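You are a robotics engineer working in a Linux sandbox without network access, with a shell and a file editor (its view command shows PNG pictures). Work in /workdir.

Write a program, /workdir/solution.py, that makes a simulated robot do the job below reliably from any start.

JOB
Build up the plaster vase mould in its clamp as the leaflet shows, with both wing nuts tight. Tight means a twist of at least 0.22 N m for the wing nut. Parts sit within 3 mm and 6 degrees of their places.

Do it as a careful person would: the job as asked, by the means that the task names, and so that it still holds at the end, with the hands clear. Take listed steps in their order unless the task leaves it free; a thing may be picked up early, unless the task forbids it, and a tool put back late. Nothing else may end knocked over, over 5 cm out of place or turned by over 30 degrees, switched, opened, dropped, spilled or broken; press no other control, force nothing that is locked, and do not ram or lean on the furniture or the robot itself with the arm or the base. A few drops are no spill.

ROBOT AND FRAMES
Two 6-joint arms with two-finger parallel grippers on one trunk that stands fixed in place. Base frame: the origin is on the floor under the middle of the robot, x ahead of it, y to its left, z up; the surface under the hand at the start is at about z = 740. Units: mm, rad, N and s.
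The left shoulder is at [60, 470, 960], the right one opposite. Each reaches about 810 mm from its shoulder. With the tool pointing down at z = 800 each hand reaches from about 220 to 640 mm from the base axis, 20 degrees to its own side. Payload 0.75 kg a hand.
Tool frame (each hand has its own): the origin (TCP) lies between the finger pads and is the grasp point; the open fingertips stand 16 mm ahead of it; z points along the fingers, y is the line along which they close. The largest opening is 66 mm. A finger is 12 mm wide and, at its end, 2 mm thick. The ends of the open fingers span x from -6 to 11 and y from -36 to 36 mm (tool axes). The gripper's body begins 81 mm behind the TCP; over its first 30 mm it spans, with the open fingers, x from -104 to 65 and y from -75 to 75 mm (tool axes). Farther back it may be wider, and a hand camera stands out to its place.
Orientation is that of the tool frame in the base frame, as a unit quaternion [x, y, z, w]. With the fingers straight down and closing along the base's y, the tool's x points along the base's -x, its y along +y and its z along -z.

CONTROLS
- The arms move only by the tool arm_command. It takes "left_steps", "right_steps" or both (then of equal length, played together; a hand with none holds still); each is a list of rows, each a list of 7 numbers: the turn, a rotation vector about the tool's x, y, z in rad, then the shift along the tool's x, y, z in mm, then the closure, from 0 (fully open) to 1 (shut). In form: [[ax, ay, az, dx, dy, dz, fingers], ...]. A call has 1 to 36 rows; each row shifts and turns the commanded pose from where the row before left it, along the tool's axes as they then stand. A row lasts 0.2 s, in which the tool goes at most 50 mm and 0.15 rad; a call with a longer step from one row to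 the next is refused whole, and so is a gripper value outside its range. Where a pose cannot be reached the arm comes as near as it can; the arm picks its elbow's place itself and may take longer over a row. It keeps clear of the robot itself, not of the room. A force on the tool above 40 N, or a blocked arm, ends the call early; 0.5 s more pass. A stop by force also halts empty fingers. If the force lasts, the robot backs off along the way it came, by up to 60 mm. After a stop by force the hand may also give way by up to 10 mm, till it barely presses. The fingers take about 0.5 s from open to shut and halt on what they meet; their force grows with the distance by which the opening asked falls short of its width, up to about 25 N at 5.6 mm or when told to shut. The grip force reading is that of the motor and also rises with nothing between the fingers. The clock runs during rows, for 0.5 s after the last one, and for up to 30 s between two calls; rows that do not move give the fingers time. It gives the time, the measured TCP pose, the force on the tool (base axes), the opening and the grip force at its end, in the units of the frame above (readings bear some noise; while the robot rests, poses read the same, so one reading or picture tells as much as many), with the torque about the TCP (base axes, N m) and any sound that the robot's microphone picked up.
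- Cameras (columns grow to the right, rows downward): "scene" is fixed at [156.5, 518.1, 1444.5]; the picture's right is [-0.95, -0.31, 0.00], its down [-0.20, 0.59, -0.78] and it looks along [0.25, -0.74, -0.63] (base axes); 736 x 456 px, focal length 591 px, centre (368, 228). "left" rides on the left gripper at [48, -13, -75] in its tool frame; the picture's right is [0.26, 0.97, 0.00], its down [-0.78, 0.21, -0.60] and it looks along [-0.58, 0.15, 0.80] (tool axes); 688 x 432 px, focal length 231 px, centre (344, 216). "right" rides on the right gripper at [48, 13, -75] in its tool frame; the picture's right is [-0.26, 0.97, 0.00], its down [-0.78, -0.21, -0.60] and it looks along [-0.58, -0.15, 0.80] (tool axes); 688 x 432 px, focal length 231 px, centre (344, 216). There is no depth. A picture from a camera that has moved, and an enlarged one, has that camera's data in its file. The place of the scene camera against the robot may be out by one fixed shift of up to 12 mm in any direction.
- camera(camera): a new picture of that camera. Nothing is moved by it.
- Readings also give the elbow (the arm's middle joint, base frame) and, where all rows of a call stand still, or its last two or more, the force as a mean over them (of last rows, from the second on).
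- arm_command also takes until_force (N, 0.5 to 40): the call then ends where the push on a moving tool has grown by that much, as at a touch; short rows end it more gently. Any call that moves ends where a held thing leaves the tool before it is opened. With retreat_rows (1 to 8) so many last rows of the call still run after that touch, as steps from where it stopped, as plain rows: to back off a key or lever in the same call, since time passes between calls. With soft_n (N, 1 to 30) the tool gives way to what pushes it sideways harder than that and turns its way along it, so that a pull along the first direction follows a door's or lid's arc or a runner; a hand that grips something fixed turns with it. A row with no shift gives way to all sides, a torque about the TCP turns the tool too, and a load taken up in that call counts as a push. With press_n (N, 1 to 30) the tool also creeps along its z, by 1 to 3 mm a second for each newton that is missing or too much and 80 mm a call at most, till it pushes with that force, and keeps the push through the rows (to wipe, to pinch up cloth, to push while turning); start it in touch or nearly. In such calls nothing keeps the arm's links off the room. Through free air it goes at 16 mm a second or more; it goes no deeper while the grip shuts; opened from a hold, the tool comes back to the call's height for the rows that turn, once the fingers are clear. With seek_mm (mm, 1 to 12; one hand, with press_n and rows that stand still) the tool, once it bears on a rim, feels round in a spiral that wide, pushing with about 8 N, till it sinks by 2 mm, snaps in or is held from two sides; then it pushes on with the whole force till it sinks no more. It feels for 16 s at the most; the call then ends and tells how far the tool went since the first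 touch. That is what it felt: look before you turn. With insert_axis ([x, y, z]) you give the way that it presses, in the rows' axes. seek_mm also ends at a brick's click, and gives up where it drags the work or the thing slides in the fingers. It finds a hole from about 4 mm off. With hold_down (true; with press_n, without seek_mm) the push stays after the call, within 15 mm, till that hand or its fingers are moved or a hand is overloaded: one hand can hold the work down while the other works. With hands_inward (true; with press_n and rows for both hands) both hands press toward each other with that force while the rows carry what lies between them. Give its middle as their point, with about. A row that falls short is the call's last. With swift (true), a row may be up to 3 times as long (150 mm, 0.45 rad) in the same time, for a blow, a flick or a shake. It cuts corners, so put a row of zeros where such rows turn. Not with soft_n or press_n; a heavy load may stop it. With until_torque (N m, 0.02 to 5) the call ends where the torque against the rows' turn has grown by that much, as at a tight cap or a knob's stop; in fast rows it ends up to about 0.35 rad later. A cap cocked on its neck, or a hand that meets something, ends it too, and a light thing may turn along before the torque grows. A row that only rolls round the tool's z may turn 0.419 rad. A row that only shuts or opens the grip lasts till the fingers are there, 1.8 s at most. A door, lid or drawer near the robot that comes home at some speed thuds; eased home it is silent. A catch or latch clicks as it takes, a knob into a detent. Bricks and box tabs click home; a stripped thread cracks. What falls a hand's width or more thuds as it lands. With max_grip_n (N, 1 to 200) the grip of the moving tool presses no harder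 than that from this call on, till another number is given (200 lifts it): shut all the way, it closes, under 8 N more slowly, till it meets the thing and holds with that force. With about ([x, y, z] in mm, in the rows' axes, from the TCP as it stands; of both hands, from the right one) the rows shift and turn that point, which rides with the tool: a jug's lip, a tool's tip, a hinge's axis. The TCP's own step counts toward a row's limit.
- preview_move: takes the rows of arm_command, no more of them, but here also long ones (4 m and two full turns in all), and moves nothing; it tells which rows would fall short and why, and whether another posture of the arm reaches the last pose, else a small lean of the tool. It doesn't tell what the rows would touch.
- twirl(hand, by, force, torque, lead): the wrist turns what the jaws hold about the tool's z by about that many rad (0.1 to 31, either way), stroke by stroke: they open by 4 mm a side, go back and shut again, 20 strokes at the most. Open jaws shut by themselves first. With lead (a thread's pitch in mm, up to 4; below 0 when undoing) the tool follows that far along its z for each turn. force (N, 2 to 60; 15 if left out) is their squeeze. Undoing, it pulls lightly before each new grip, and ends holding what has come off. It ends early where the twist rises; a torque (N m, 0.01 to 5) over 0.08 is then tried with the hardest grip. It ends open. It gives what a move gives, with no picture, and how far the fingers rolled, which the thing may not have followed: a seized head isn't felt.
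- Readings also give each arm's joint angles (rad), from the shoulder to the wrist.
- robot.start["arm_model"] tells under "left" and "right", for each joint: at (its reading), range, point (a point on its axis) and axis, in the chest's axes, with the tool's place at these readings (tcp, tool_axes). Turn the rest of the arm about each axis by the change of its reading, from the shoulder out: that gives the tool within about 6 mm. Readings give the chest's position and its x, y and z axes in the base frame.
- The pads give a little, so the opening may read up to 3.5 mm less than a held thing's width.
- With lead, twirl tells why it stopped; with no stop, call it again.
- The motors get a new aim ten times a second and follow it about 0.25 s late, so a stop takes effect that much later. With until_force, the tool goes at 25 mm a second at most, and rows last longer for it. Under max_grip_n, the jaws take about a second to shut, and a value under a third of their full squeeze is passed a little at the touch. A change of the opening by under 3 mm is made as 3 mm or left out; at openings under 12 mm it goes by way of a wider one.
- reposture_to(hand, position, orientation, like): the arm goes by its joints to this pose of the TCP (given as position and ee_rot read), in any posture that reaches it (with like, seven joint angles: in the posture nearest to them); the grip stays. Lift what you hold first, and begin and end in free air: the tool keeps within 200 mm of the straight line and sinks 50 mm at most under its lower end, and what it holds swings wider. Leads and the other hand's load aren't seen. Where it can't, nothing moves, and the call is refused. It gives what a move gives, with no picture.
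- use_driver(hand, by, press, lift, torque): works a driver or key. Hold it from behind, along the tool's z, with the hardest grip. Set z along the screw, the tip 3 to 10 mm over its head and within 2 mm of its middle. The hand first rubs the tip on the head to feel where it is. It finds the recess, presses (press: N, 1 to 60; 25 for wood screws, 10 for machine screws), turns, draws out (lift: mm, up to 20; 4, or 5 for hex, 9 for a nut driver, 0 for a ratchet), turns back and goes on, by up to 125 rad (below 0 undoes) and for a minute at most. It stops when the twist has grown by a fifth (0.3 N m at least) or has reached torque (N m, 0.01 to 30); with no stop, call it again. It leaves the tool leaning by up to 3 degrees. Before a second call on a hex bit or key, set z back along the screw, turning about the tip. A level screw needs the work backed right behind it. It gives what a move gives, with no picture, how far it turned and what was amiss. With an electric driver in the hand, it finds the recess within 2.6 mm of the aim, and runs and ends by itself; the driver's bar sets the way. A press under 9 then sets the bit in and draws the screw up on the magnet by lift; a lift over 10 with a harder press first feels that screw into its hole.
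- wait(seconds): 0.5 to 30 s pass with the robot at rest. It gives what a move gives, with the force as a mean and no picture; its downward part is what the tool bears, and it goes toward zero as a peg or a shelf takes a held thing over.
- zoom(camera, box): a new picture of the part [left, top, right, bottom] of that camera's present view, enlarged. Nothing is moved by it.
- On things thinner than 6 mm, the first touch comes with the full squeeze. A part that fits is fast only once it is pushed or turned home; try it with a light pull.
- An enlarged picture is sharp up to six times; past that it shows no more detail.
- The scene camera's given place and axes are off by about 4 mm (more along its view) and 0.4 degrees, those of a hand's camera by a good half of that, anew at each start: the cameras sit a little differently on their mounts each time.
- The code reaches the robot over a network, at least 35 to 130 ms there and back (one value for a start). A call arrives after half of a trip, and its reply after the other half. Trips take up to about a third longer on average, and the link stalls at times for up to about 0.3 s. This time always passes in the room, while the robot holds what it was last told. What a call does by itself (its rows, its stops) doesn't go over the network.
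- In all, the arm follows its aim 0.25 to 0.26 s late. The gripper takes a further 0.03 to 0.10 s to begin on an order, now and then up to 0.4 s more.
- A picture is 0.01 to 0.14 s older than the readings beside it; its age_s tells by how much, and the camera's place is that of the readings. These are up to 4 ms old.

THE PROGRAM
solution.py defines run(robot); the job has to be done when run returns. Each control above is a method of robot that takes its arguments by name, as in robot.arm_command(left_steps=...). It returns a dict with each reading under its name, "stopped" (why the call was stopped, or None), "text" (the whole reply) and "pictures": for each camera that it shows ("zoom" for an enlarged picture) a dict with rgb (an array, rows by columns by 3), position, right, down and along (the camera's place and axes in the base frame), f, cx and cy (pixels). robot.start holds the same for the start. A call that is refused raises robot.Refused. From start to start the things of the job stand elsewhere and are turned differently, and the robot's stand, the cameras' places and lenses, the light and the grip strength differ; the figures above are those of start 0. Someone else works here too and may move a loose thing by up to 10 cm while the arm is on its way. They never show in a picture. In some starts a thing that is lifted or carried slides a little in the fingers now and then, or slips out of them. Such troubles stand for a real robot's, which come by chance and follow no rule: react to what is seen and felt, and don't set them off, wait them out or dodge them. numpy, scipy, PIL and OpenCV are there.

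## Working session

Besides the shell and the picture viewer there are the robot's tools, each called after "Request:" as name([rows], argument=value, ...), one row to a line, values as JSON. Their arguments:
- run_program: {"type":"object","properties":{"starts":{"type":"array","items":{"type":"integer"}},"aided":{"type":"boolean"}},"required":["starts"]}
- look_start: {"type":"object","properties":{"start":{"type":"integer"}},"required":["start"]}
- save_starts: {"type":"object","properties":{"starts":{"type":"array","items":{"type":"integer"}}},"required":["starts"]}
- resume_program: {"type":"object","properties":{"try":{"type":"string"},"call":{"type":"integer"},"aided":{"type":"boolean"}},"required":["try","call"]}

Start 0 reads:
clock: 0.0
left_position: [287.0, 42.2, 1062.9]
left_ee_rot: [0.001, 1.0, 0.007, -0.004]
left_force: [0.7, -0.2, -0.2]
left_ft_torque: [0.02, 0.02, 0.01]
left_gripper_width: 65.9
left_finger_force: 0.2
left_joint angles: [1.082, 0.496, 0.0, 0.85, 0.0, 1.812, 1.08]
left_elbow: [150.9, 298.0, 1196.1]
right_position: [374.4, -251.7, 1054.2]
right_ee_rot: [-0.002, 1.0, -0.002, -0.005]
right_force: [-0.2, -1.0, -0.8]
right_ft_torque: [0.0, -0.05, 0.01]
right_gripper_width: 65.9
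right_finger_force: 0.0
right_joint angles: [0.606, 0.086, 0.0, 1.485, 0.002, 1.583, 0.602]
right_elbow: [130.2, -422.0, 1254.0]
chest position: [0.2, 0.2, 960.1]
chest axes: [[1.0, 0.0, 0.0], [0.0, 1.0, 0.0], [0.0, 0.0, 1.0]]
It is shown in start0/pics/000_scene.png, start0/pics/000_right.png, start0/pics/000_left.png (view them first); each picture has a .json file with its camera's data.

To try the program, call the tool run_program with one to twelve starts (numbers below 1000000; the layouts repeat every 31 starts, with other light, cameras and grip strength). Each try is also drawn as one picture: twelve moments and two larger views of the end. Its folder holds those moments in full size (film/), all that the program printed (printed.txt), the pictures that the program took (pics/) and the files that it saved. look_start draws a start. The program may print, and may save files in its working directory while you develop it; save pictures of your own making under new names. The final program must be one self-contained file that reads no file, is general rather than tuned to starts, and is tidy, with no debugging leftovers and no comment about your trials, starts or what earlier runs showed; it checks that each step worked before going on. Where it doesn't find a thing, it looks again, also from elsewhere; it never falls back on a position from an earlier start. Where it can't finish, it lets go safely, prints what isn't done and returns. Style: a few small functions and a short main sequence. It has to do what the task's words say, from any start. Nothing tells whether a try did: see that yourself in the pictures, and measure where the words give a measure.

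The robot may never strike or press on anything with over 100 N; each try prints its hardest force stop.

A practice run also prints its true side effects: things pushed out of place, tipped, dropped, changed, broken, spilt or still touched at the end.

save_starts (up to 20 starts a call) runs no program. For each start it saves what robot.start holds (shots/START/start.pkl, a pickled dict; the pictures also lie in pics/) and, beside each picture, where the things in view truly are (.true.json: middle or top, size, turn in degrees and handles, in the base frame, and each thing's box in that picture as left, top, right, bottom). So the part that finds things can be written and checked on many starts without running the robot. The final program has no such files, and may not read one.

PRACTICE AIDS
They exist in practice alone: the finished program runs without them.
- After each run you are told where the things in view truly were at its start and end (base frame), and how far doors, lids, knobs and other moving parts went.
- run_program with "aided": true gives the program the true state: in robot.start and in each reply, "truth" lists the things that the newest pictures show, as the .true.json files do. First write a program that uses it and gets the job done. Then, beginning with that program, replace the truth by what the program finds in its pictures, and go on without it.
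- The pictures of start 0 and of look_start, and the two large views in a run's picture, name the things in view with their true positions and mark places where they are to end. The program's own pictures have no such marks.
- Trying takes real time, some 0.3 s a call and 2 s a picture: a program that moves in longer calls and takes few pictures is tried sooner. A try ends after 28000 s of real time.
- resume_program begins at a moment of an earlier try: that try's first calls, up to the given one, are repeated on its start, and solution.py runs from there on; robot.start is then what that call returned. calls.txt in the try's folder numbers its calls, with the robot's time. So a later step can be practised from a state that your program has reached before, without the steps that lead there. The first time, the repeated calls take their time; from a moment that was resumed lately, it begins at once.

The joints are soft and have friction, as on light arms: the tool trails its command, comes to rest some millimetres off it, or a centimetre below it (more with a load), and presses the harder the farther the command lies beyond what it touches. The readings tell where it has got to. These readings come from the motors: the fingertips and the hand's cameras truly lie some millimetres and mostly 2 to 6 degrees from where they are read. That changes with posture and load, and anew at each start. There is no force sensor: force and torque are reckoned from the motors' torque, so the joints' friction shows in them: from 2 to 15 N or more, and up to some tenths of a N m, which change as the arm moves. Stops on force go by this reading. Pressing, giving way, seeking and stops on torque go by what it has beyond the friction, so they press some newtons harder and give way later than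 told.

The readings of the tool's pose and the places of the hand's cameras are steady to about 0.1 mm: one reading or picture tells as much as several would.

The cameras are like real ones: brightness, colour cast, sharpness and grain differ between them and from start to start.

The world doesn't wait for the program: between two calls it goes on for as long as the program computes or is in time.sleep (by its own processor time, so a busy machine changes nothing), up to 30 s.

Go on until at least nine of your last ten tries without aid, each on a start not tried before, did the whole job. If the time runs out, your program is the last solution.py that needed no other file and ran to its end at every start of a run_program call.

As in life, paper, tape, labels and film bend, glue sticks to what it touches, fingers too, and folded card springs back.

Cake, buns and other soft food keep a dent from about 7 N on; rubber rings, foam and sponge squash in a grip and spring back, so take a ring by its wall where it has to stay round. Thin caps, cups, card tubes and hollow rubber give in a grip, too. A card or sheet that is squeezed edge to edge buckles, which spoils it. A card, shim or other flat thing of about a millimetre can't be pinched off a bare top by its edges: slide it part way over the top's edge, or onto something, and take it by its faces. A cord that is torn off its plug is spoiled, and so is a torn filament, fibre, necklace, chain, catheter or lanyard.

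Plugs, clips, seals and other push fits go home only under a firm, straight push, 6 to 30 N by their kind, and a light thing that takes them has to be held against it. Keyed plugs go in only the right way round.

```bash
cd /workdir; ls -laR . | head -60; cat start0/pics/*.json; nproc; free -g; python3 --version
```

```text
.:
total 16
drwxr-xr-x  4 agent agent 4096 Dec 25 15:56 .
drwxr-xr-x 22 root  root  4096 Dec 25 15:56 ..
drwxr-xr-x  2 agent agent 4096 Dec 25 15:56 pics
drwxr-xr-x  3 agent agent 4096 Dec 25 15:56 start0

./pics:
total 8
drwxr-xr-x 2 agent agent 4096 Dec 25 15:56 .
drwxr-xr-x 4 agent agent 4096 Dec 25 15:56 ..

./start0:
total 12
drwxr-xr-x 3 agent agent 4096 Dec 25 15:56 .
drwxr-xr-x 4 agent agent 4096 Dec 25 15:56 ..
drwxr-xr-x 2 agent agent 4096 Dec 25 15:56 pics

./start0/pics:
total 1340
drwxr-xr-x 2 agent agent   4096 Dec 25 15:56 .
drwxr-xr-x 3 agent agent   4096 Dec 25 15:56 ..
-rw-r--r-- 1 agent agent    195 Jan  1  1970 000_left.json
-rw-r--r-- 1 agent agent 433181 Jan  1  1970 000_left.png
-rw-r--r-- 1 agent agent    198 Jan  1  1970 000_right.json
-rw-r--r-- 1 agent agent 377071 Jan  1  1970 000_right.png
-rw-r--r-- 1 agent agent    197 Jan  1  1970 000_scene.json
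-rw-r--r-- 1 agent agent 535099 Jan  1  1970 000_scene.png
{"position": [240.7, 29.2, 1138.3], "right": [-0.2546, 0.9669, 0.0159], "down": [0.7799, 0.1957, 0.5946], "along": [0.5717, 0.1638, -0.8039], "f": 231.3, "cx": 344.0, "cy": 216.0, "age_s": 0.082}{"position": [327.5, -239.0, 1129.1], "right": [0.2537, 0.9672, -0.0058], "down": [0.782, -0.2015, 0.5897], "along": [0.5693, -0.1542, -0.8075], "f": 231.3, "cx": 344.0, "cy": 216.0, "age_s": 0.071}{"position": [156.5, 518.1, 1444.5], "right": [-0.9493, -0.3145, 0.0], "down": [-0.1967, 0.5937, -0.7803], "along": [0.2454, -0.7407, -0.6254], "f": 591.3, "cx": 368.0, "cy": 228.0, "age_s": 0.099}2
               total        used        free      shared  buff/cache   available
Mem:               3           0           3           0           0           3
Swap:              0           0           0
Python 3.13.15
```

View /workdir/start0/pics/000_scene.png

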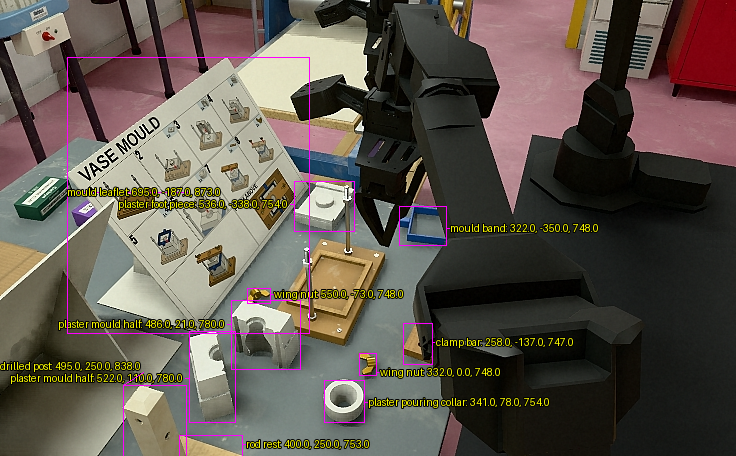

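View /workdir/start0/pics/000_right.png

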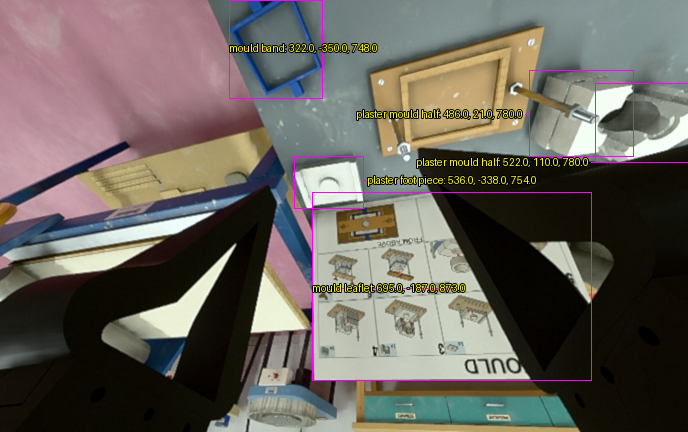

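View /workdir/start0/pics/000_left.png

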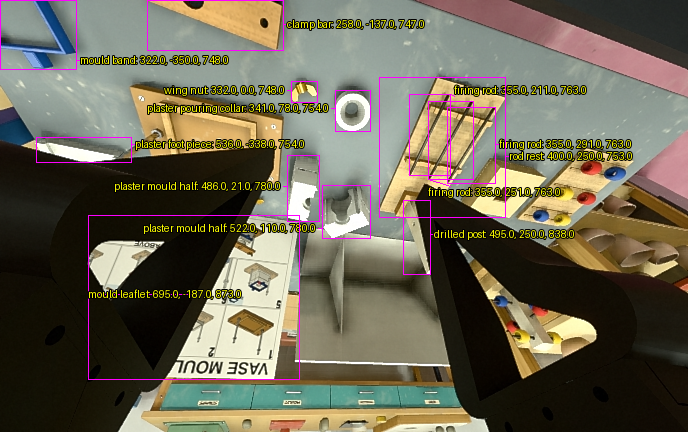

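Request:
save_starts(starts=[0,1,2,3,4,5,6,7,8,9,10,11,12,13,14,15,16,17,18,19])

```text
shots/0: start.pkl, pics/000_scene.true.json, pics/000_right.true.json, pics/000_left.true.json
shots/1: start.pkl, pics/000_scene.true.json, pics/000_right.true.json, pics/000_left.true.json
shots/2: start.pkl, pics/000_scene.true.json, pics/000_right.true.json, pics/000_left.true.json
shots/3: start.pkl, pics/000_scene.true.json, pics/000_right.true.json, pics/000_left.true.json
shots/4: start.pkl, pics/000_scene.true.json, pics/000_right.true.json, pics/000_left.true.json
shots/5: start.pkl, pics/000_scene.true.json, pics/000_right.true.json, pics/000_left.true.json
shots/6: start.pkl, pics/000_scene.true.json, pics/000_right.true.json, pics/000_left.true.json
shots/7: start.pkl, pics/000_scene.true.json, pics/000_right.true.json, pics/000_left.true.json
shots/8: start.pkl, pics/000_scene.true.json, pics/000_right.true.json, pics/000_left.true.json
shots/9: start.pkl, pics/000_scene.true.json, pics/000_right.true.json, pics/000_left.true.json
shots/10: start.pkl, pics/000_scene.true.json, pics/000_right.true.json, pics/000_left.true.json
shots/11: start.pkl, pics/000_scene.true.json, pics/000_right.true.json, pics/000_left.true.json
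shots/12: start.pkl, pics/000_scene.true.json, pics/000_right.true.json, pics/000_left.true.json
shots/13: start.pkl, pics/000_scene.true.json, pics/000_right.true.json, pics/000_left.true.json
shots/14: start.pkl, pics/000_scene.true.json, pics/000_right.true.json, pics/000_left.true.json
shots/15: start.pkl, pics/000_scene.true.json, pics/000_right.true.json, pics/000_left.true.json
shots/16: start.pkl, pics/000_scene.true.json, pics/000_right.true.json, pics/000_left.true.json
shots/17: start.pkl, pics/000_scene.true.json, pics/000_right.true.json, pics/000_left.true.json
shots/18: start.pkl, pics/000_scene.true.json, pics/000_right.true.json, pics/000_left.true.json
shots/19: start.pkl, pics/000_scene.true.json, pics/000_right.true.json, pics/000_left.true.json
```

```bash
cd /workdir; cat > solution.py <<'EOF'
def run(robot):
    s = robot.start
    for k, v in s.items():
        if k != 'pictures':
            print(k, v)
    for box in ([60,50,320,330],[100,130,230,250],[170,60,300,180],[120,200,250,320],[210,150,310,250],[220,170,460,430]):
        r = robot.zoom(camera='scene', box=box)
        print(r['text'])
    r = robot.zoom(camera='right', box=[300,190,540,390])
    r = robot.zoom(camera='right', box=[320,195,420,255])
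    r = robot.zoom(camera='right', box=[360,20,600,170])
EOF
```

```text
(no output)
```

Request:
run_program(starts=[0], aided=true)

```text
start 0: the program ran to its end; ended at 1 s after 9 calls; force stops 0; side effects: none; picture: runs/002_start0/film.png
truly, at the start (base frame, mm): plaster foot piece middle [536.0, -338.0, 754.0], turned -92.0 degrees; plaster mould half middle [522.0, 110.0, 780.0], turned -50.0 degrees; plaster mould half middle [486.0, 21.0, 780.0], turned 177.0 degrees; mould band middle [322.0, -350.0, 748.0], turned 98.0 degrees; plaster pouring collar middle [341.0, 78.0, 754.0], turned 76.0 degrees; clamp bar middle [258.0, -137.0, 747.0], turned -95.0 degrees; wing nut middle [332.0, 0.0, 748.0], turned 118.0 degrees; wing nut middle [550.0, -73.0, 748.0], turned -128.0 degrees; firing rod middle [355.0, 211.0, 763.0], turned 0.0 degrees; drilled post middle [495.0, 250.0, 838.0], turned -90.0 degrees; firing rod middle [355.0, 251.0, 763.0], turned 0.0 degrees; mould leaflet middle [695.0, -187.0, 873.0], turned -91.0 degrees; firing rod middle [355.0, 291.0, 763.0], turned 0.0 degrees; rod rest middle [400.0, 250.0, 753.0], turned -90.0 degrees
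truly, at the end (base frame, mm): plaster foot piece middle [536.0, -338.0, 754.0], turned -92.0 degrees; plaster mould half middle [522.0, 110.0, 780.0], turned -50.0 degrees; plaster mould half middle [486.0, 21.0, 780.0], turned 177.0 degrees; mould band middle [322.0, -350.0, 748.0], turned 98.0 degrees; plaster pouring collar middle [341.0, 78.0, 754.0], turned 76.0 degrees; clamp bar middle [258.0, -137.0, 747.0], turned -95.0 degrees; wing nut middle [332.0, 0.0, 748.0], turned 118.0 degrees; wing nut middle [550.0, -73.0, 748.0], turned -128.0 degrees; firing rod middle [355.0, 211.0, 763.0], turned 0.0 degrees; drilled post middle [495.0, 250.0, 838.0], turned -90.0 degrees; firing rod middle [355.0, 251.0, 763.0], turned 0.0 degrees; mould leaflet middle [695.0, -187.0, 873.0], turned -91.0 degrees; firing rod middle [355.0, 291.0, 763.0], turned 0.0 degrees; rod rest middle [400.0, 250.0, 753.0], turned -90.0 degrees
760.0, 766.0]}, {'name': 'drilled post', 'centre': [495.0, 250.0, 838.0], 'size': [30.0, 30.0, 178.0], 'yaw': -90.0, 'tilt': 0, 'foot_top_z': [749.0, 927.0]}, {'name': 'firing rod', 'centre': [355.0, 251.0, 763.0], 'size': [140.0, 5.0, 5.0], 'yaw': 0.0, 'tilt': 15, 'foot_top_z': [760.0, 766.0]}, {'name': 'mould leaflet', 'centre': [695.0, -187.0, 873.0], 'size': [420.0, 193.0, 265.0], 'yaw': -91.0, 'tilt': 0, 'foot_top_z': [740.0, 1005.0]}, {'name': 'firing rod', 'centre': [355.0, 291.0, 763.0], 'size': [140.0, 5.0, 5.0], 'yaw': 0.0, 'tilt': 15, 'foot_top_z': [760.0, 766.0]}, {'name': 'rod rest', 'centre': [400.0, 250.0, 753.0], 'size': [120.0, 260.0, 27.0], 'yaw': -90.0, 'tilt': 0, 'foot_top_z': [740.0, 767.0]}]
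arm_model {'left': {'at': [1.0828, 0.49498, 0.0, 0.85067, 0.00017, 1.8113, 1.08106], 'range': [[-3.05433, 3.05433], [-1.81514, 1.22173], [0.0, 0.0], [0.03491, 3.10669], [-3.05433, 3.05433], [-1.8326, 2.19911], [-3.05433, 3.05433]], 'point': [[60.0, 470.0, -48.0], [60.0, 470.0, 0.0], [60.0, 470.0, 0.0], [151.4, 297.8, 235.7], [242.8, 125.6, 280.4], [288.4, 39.5, 302.7], [287.7, 40.9, 198.0]], 'axis': [[0.0, 0.0, -1.0], [0.8833, 0.4688, 0.0], [0.0, 0.0, 0.0], [0.8833, 0.4688, 0.0], [-0.4569, 0.861, -0.2233], [0.8833, 0.4687, -0.0002], [0.0074, -0.0134, 0.9999]], 'slides': [False, False, False, False, False, False, False], 'tcp': [287.1, 42.2, 103.0], 'tool_axes': [[-1.0, 0.001, 0.0066], [0.0011, 0.9999, 0.0134], [-0.0066, 0.0134, -0.9999]]}, 'right': {'at': [0.60598, 0.08517, 0.0, 1.48475, 0.00262, 1.58301, 0.60249], 'range': [[-3.05433, 3.05433], [-1.81514, 1.22173], [0.0, 0.0], [0.03491, 3.10669], [-3.05433, 3.05433], [-1.8326, 2.19911], [-3.05433, 3.05433]], 'point': [[60.0, -470.0, -48.1], [60.0, -470.0, 0.0], [60.0, -470.0, 0.0], [129.7, -421.7, 293.8], [294.1, -307.8, 294.0], [376.3, -250.8, 294.1], [375.2, -251.3, 189.4]], 'axis': [[0.0, 0.0, 1.0], [-0.5695, 0.822, 0.0], [0.0, 0.0, 0.0], [-0.5695, 0.822, 0.0], [0.822, 0.5695, 0.0008], [-0.5695, 0.822, 0.0026], [-0.0108, -0.0043, -0.9999]], 'slides': [False, False, False, False, False, False, False], 'tcp': [374.3, -251.7, 94.4], 'tool_axes': [[-0.9999, -0.0027, 0.01], [-0.0027, 1.0, -0.0043], [-0.01, -0.0043, -0.9999]]}}
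1.63 times; it has an f, cx and cy of its own
3.80 times; it has an f, cx and cy of its own
3.80 times; it has an f, cx and cy of its own
3.80 times; it has an f, cx and cy of its own
4.56 times; it has an f, cx and cy of its own
1.75 times; it has an f, cx and cy of its own
```

```bash
cd /workdir; ls -R runs | head -60; cat runs/002_start0/printed.txt | cut -c1-3000; cat runs/002_start0/calls.txt; cat shots/0/pics/000_scene.true.json
```

```text
runs:
002_start0

runs/002_start0:
calls.txt
film
film.png
pics
printed.txt
solution.py

runs/002_start0/film:
00_0s.png
01_0s.png
02_0s.png
03_0s.png
04_0s.png
05_0s.png
06_1s.png
07_1s.png
08_1s.png
09_1s.png
10_1s.png
11_1s.png

runs/002_start0/pics:
000_left.json
000_left.png
000_right.json
000_right.png
000_scene.json
000_scene.png
001_zoom.json
001_zoom.png
002_zoom.json
002_zoom.png
003_zoom.json
003_zoom.png
004_zoom.json
004_zoom.png
005_zoom.json
005_zoom.png
006_zoom.json
006_zoom.png
007_zoom.json
007_zoom.png
008_zoom.json
008_zoom.png
009_zoom.json
009_zoom.png
stopped None
text clock: 0.0
left_position: [287.0, 42.2, 1062.9]
left_ee_rot: [0.001, 1.0, 0.007, -0.004]
left_force: [0.7, -0.2, -0.2]
left_ft_torque: [0.02, 0.02, 0.01]
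left_gripper_width: 65.9
left_finger_force: 0.2
left_joint angles: [1.082, 0.496, 0.0, 0.85, 0.0, 1.812, 1.08]
left_elbow: [150.9, 298.0, 1196.1]
right_position: [374.4, -251.7, 1054.2]
right_ee_rot: [-0.002, 1.0, -0.002, -0.005]
right_force: [-0.2, -1.0, -0.8]
right_ft_torque: [0.0, -0.05, 0.01]
right_gripper_width: 65.9
right_finger_force: 0.0
right_joint angles: [0.606, 0.086, 0.0, 1.485, 0.002, 1.583, 0.602]
right_elbow: [130.2, -422.0, 1254.0]
chest position: [0.2, 0.2, 960.1]
chest axes: [[1.0, 0.0, 0.0], [0.0, 1.0, 0.0], [0.0, 0.0, 1.0]]
clock 0.0
left_position [287.0, 42.2, 1062.9]
left_ee_rot [0.001, 1.0, 0.007, -0.004]
left_force [0.7, -0.2, -0.2]
left_ft_torque [0.02, 0.02, 0.01]
left_gripper_width 65.9
left_finger_force 0.2
left_joint angles [1.082, 0.496, 0.0, 0.85, 0.0, 1.812, 1.08]
left_elbow [150.9, 298.0, 1196.1]
right_position [374.4, -251.7, 1054.2]
right_ee_rot [-0.002, 1.0, -0.002, -0.005]
right_force [-0.2, -1.0, -0.8]
right_ft_torque [0.0, -0.05, 0.01]
right_gripper_width 65.9
right_finger_force 0.0
right_joint angles [0.606, 0.086, 0.0, 1.485, 0.002, 1.583, 0.602]
right_elbow [130.2, -422.0, 1254.0]
chest position [0.2, 0.2, 960.1]
chest axes [[1.0, 0.0, 0.0], [0.0, 1.0, 0.0], [0.0, 0.0, 1.0]]
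truth [{'name': 'plaster foot piece', 'centre': [536.0, -338.0, 754.0], 'size': [112.0, 80.0, 29.0], 'yaw': -92.0, 'tilt': 0, 'foot_top_z': [740.0, 769.0]}, {'name': 'plaster mould half', 'centre': [522.0, 110.0, 780.0], 'size': [88.0, 44.0, 80.0], 'yaw': -50.0, 'tilt': 0, 'foot_top_z': [740.0, 820.0]}, {'name': 'plaster mould half', 'centre': [486.0, 21.0, 780.0], 'size': [88.0, 44.0, 80.0], 'yaw': 177.0, 'tilt': 0, 'foot_top_z': [740.0, 820.0]}, {'name': 'mould band', 'centre': [322.0, -350.0, 748.0], 'size': [91.0, 122.0, 16.0], 'yaw': 98.0, 'tilt': 0, 'foot_top_z': [740.0, 756.0]}, {'name': 'plaster pouring collar', 'centre': [341.0, 78.0, 754.0], 'size': [54.0, 54.0, 29.0], 'yaw': 76.0, 'tilt': 0, 'foot_top_z': [740.0, 769.0]}, {'name': 'clamp bar', 'centre': [258.0, -137.0, 747.0], 'size': [200.0, 46.0, 14.0], 'yaw': -95.0, 'tilt': 0, 'foot_top_z': [740.0, 754.0]}, {'name': 'wing nut', 'centre': [332.0, 0.0, 748.0], 'size': [39.0, 17.0, 21.0], 'yaw': 118.0, 'tilt': 90, 'foot_top_z': [740.0, 757.0]}, {'name': 'wing nut', 'centre': [550.0, -73.0, 748.0], 'size': [39.0, 17.0, 21.0], 'yaw': -128.0, 'tilt': 90, 'foot_top_z': [740.0, 757.0]}, {'name': 'firing rod', 'centre': [355.0, 211.0, 763.0], 'size': [140.0, 5.0, 5.0], 'yaw': 0.0, 'tilt': 15, 'foot_top_z': [760.0, 766.0]}, {'name': 'drilled post', 'centre': [495.0, 250.0, 838.0], 'size': [30.0, 30.0, 178.0], 'yaw': -90.0, 'tilt': 0, 'foot_top_z': [749.0, 927.0]}, {'name': 'firing rod', 'centre': [355.0, 251.0, 763.0], 'size': [140.0, 5.0, 5.0], 'yaw': 0.0, 'tilt': 15, 'foot_top_z': [760.0, 766.0]}, {'name': 'mould leaflet', 'centre': [695.0, -187.0, 873.0], 'size': [420.0, 193.0, 265.0], 'yaw': -91.0, 'tilt': 0, 'foot_top_z': [740.0, 1005.0]}, {'name': 'firing rod', 'centre': [355.0, 291.0, 763.0], 'size': [140.0, 5.0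, 5.0], 'yaw': 0.0, 'tilt': 15, 'foot_top_z': [760.0, 766.0]}, {'name': 'rod rest', 'centre': [400.0, 250.0, 753.0], 'size': [120.0, 260.0, 27.0], 'yaw': -90.0, 'tilt': 0, 'foot_top_z': [740.0, 767.0]}]
arm_model {'left': {'at': [1.0828, 0.49498, 0.0, 0.85067, 0.00017, 1.8113, 1.08106], 'range': [[-3.05433, 3.05433], [-1.81514, 1.22173], [0.0, 0.0], [0.03491, 3.10669], [-3.05433, 3.05433], [-1.8326, 2.19911], [-3.05433, 3.05433]], 'point': [[60.0, 470.0, -48.0], [60.0, 470.0, 0.0], [60.0, 470.0, 0.0], [151.4, 297.8, 235.7], [242.8, 125.6, 280.4], [288.4, 39.5, 302.7], [287.7, 40.9, 198.0]], 'axis': [[0.0, 0.0, -1.0], [0.8833, 0.4688, 0.0], [0.0, 0.0, 0.0], [0.8833, 0.4688, 0.0], [-0.4569, 0.861, -0.2233], [0.8833, 0.4687, -0.0002], [0.0074, -0.0134, 0.9999]], 'slides': [False, False, False, False, False, False, False], 'tcp': [287.1, 42.2, 103.0], 'tool_axes': [[-1.0, 0.001, 0.0066], [0.0011, 0.9999, 0.0134], [-0.0066, 0.0134, -0.9999]]}, 'right': {'at': [0.60598, 0.08517, 0.0, 1.48475, 0.00262, 1.58301, 0.60249], 'range': [[-3.05433, 3.05433], [-1.81514, 1.22173], [0.0, 0.0], [0.03491, 3.10669], [-3.05433, 3.05433], [-1.8326, 2.19911], [-3.05433, 3.05433]], 'point': [[60.0, -470.0, -48.1], [60.0, -470.0, 0.0], [60.0, -470.0, 0.0], [129.7, -421.7, 293.8], [294.1, -307.8, 294.0], [376.3, -250.8, 294.1], [375.2, -251.3, 189.4]], 'axis': [[0.0, 0.0, 1.0], [-0.5695, 0.822, 0.0], [0.0, 0.0, 0.0], [-0.5695, 0.822, 0.0], [0.822, 0.5695, 0.0008], [-0.5695, 0.822, 0.0026], [-0.0108, -0.0043, -0.9999]], 'slides': [False, False, False, False, False, False, False], 'tcp': [374.3, -251.7, 94.4], 'tool_axes': [[-0.9999, -0.0027, 0.01], [-0.0027, 1.0, -0.0043], [-0.01, -0.0043, -0.9999]]}}
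1.63 times; it has an f, cx and cy of its own
3.80 times; it has an f, cx and cy of its own
3.80 times; it has an f, cx and cy of its own
3.80 times; it has an f, cx and cy of its own
4.56 times; it has an f, cx and cy of its own
1.75 times; it has an f, cx and cy of its own
1 0.1 s zoom
2 0.2 s zoom
3 0.3 s zoom
4 0.4 s zoom
5 0.5 s zoom
6 0.6 s zoom
7 0.7 s zoom
8 0.8 s zoom
9 0.8 s zoom
{"time_s": 0.0, "things": [{"name": "plaster foot piece", "centre": [536.0, -338.0, 754.0], "size": [112.0, 80.0, 29.0], "yaw": -92.0, "tilt": 0, "foot_top_z": [740.0, 769.0], "box": [294, 181, 354, 231]}, {"name": "plaster mould half", "centre": [522.0, 110.0, 780.0], "size": [88.0, 44.0, 80.0], "yaw": -50.0, "tilt": 0, "foot_top_z": [740.0, 820.0], "box": [189, 331, 235, 422]}, {"name": "plaster mould half", "centre": [486.0, 21.0, 780.0], "size": [88.0, 44.0, 80.0], "yaw": 177.0, "tilt": 0, "foot_top_z": [740.0, 820.0], "box": [231, 300, 300, 369]}, {"name": "mould band", "centre": [322.0, -350.0, 748.0], "size": [91.0, 122.0, 16.0], "yaw": 98.0, "tilt": 0, "foot_top_z": [740.0, 756.0], "box": [399, 206, 446, 245]}, {"name": "plaster pouring collar", "centre": [341.0, 78.0, 754.0], "size": [54.0, 54.0, 29.0], "yaw": 76.0, "tilt": 0, "foot_top_z": [740.0, 769.0], "box": [324, 380, 364, 422]}, {"name": "clamp bar", "centre": [258.0, -137.0, 747.0], "size": [200.0, 46.0, 14.0], "yaw": -95.0, "tilt": 0, "foot_top_z": [740.0, 754.0], "box": [403, 323, 432, 364]}, {"name": "wing nut", "centre": [332.0, 0.0, 748.0], "size": [39.0, 17.0, 21.0], "yaw": 118.0, "tilt": 90, "foot_top_z": [740.0, 757.0], "box": [359, 353, 376, 375]}, {"name": "wing nut", "centre": [550.0, -73.0, 748.0], "size": [39.0, 17.0, 21.0], "yaw": -128.0, "tilt": 90, "foot_top_z": [740.0, 757.0], "box": [247, 288, 270, 303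]}, {"name": "firing rod", "centre": [355.0, 211.0, 763.0], "size": [140.0, 5.0, 5.0], "yaw": 0.0, "tilt": 15, "foot_top_z": [760.0, 766.0]}, {"name": "drilled post", "centre": [495.0, 250.0, 838.0], "size": [30.0, 30.0, 178.0], "yaw": -90.0, "tilt": 0, "foot_top_z": [749.0, 927.0], "box": [123, 385, 186, 456]}, {"name": "firing rod", "centre": [355.0, 251.0, 763.0], "size": [140.0, 5.0, 5.0], "yaw": 0.0, "tilt": 15, "foot_top_z": [760.0, 766.0]}, {"name": "mould leaflet", "centre": [695.0, -187.0, 873.0], "size": [420.0, 193.0, 265.0], "yaw": -91.0, "tilt": 0, "foot_top_z": [740.0, 1005.0], "box": [67, 57, 309, 333]}, {"name": "firing rod", "centre": [355.0, 291.0, 763.0], "size": [140.0, 5.0, 5.0], "yaw": 0.0, "tilt": 15, "foot_top_z": [760.0, 766.0]}, {"name": "rod rest", "centre": [400.0, 250.0, 753.0], "size": [120.0, 260.0, 27.0], "yaw": -90.0, "tilt": 0, "foot_top_z": [740.0, 767.0], "box": [179, 435, 242, 456]}]}
```

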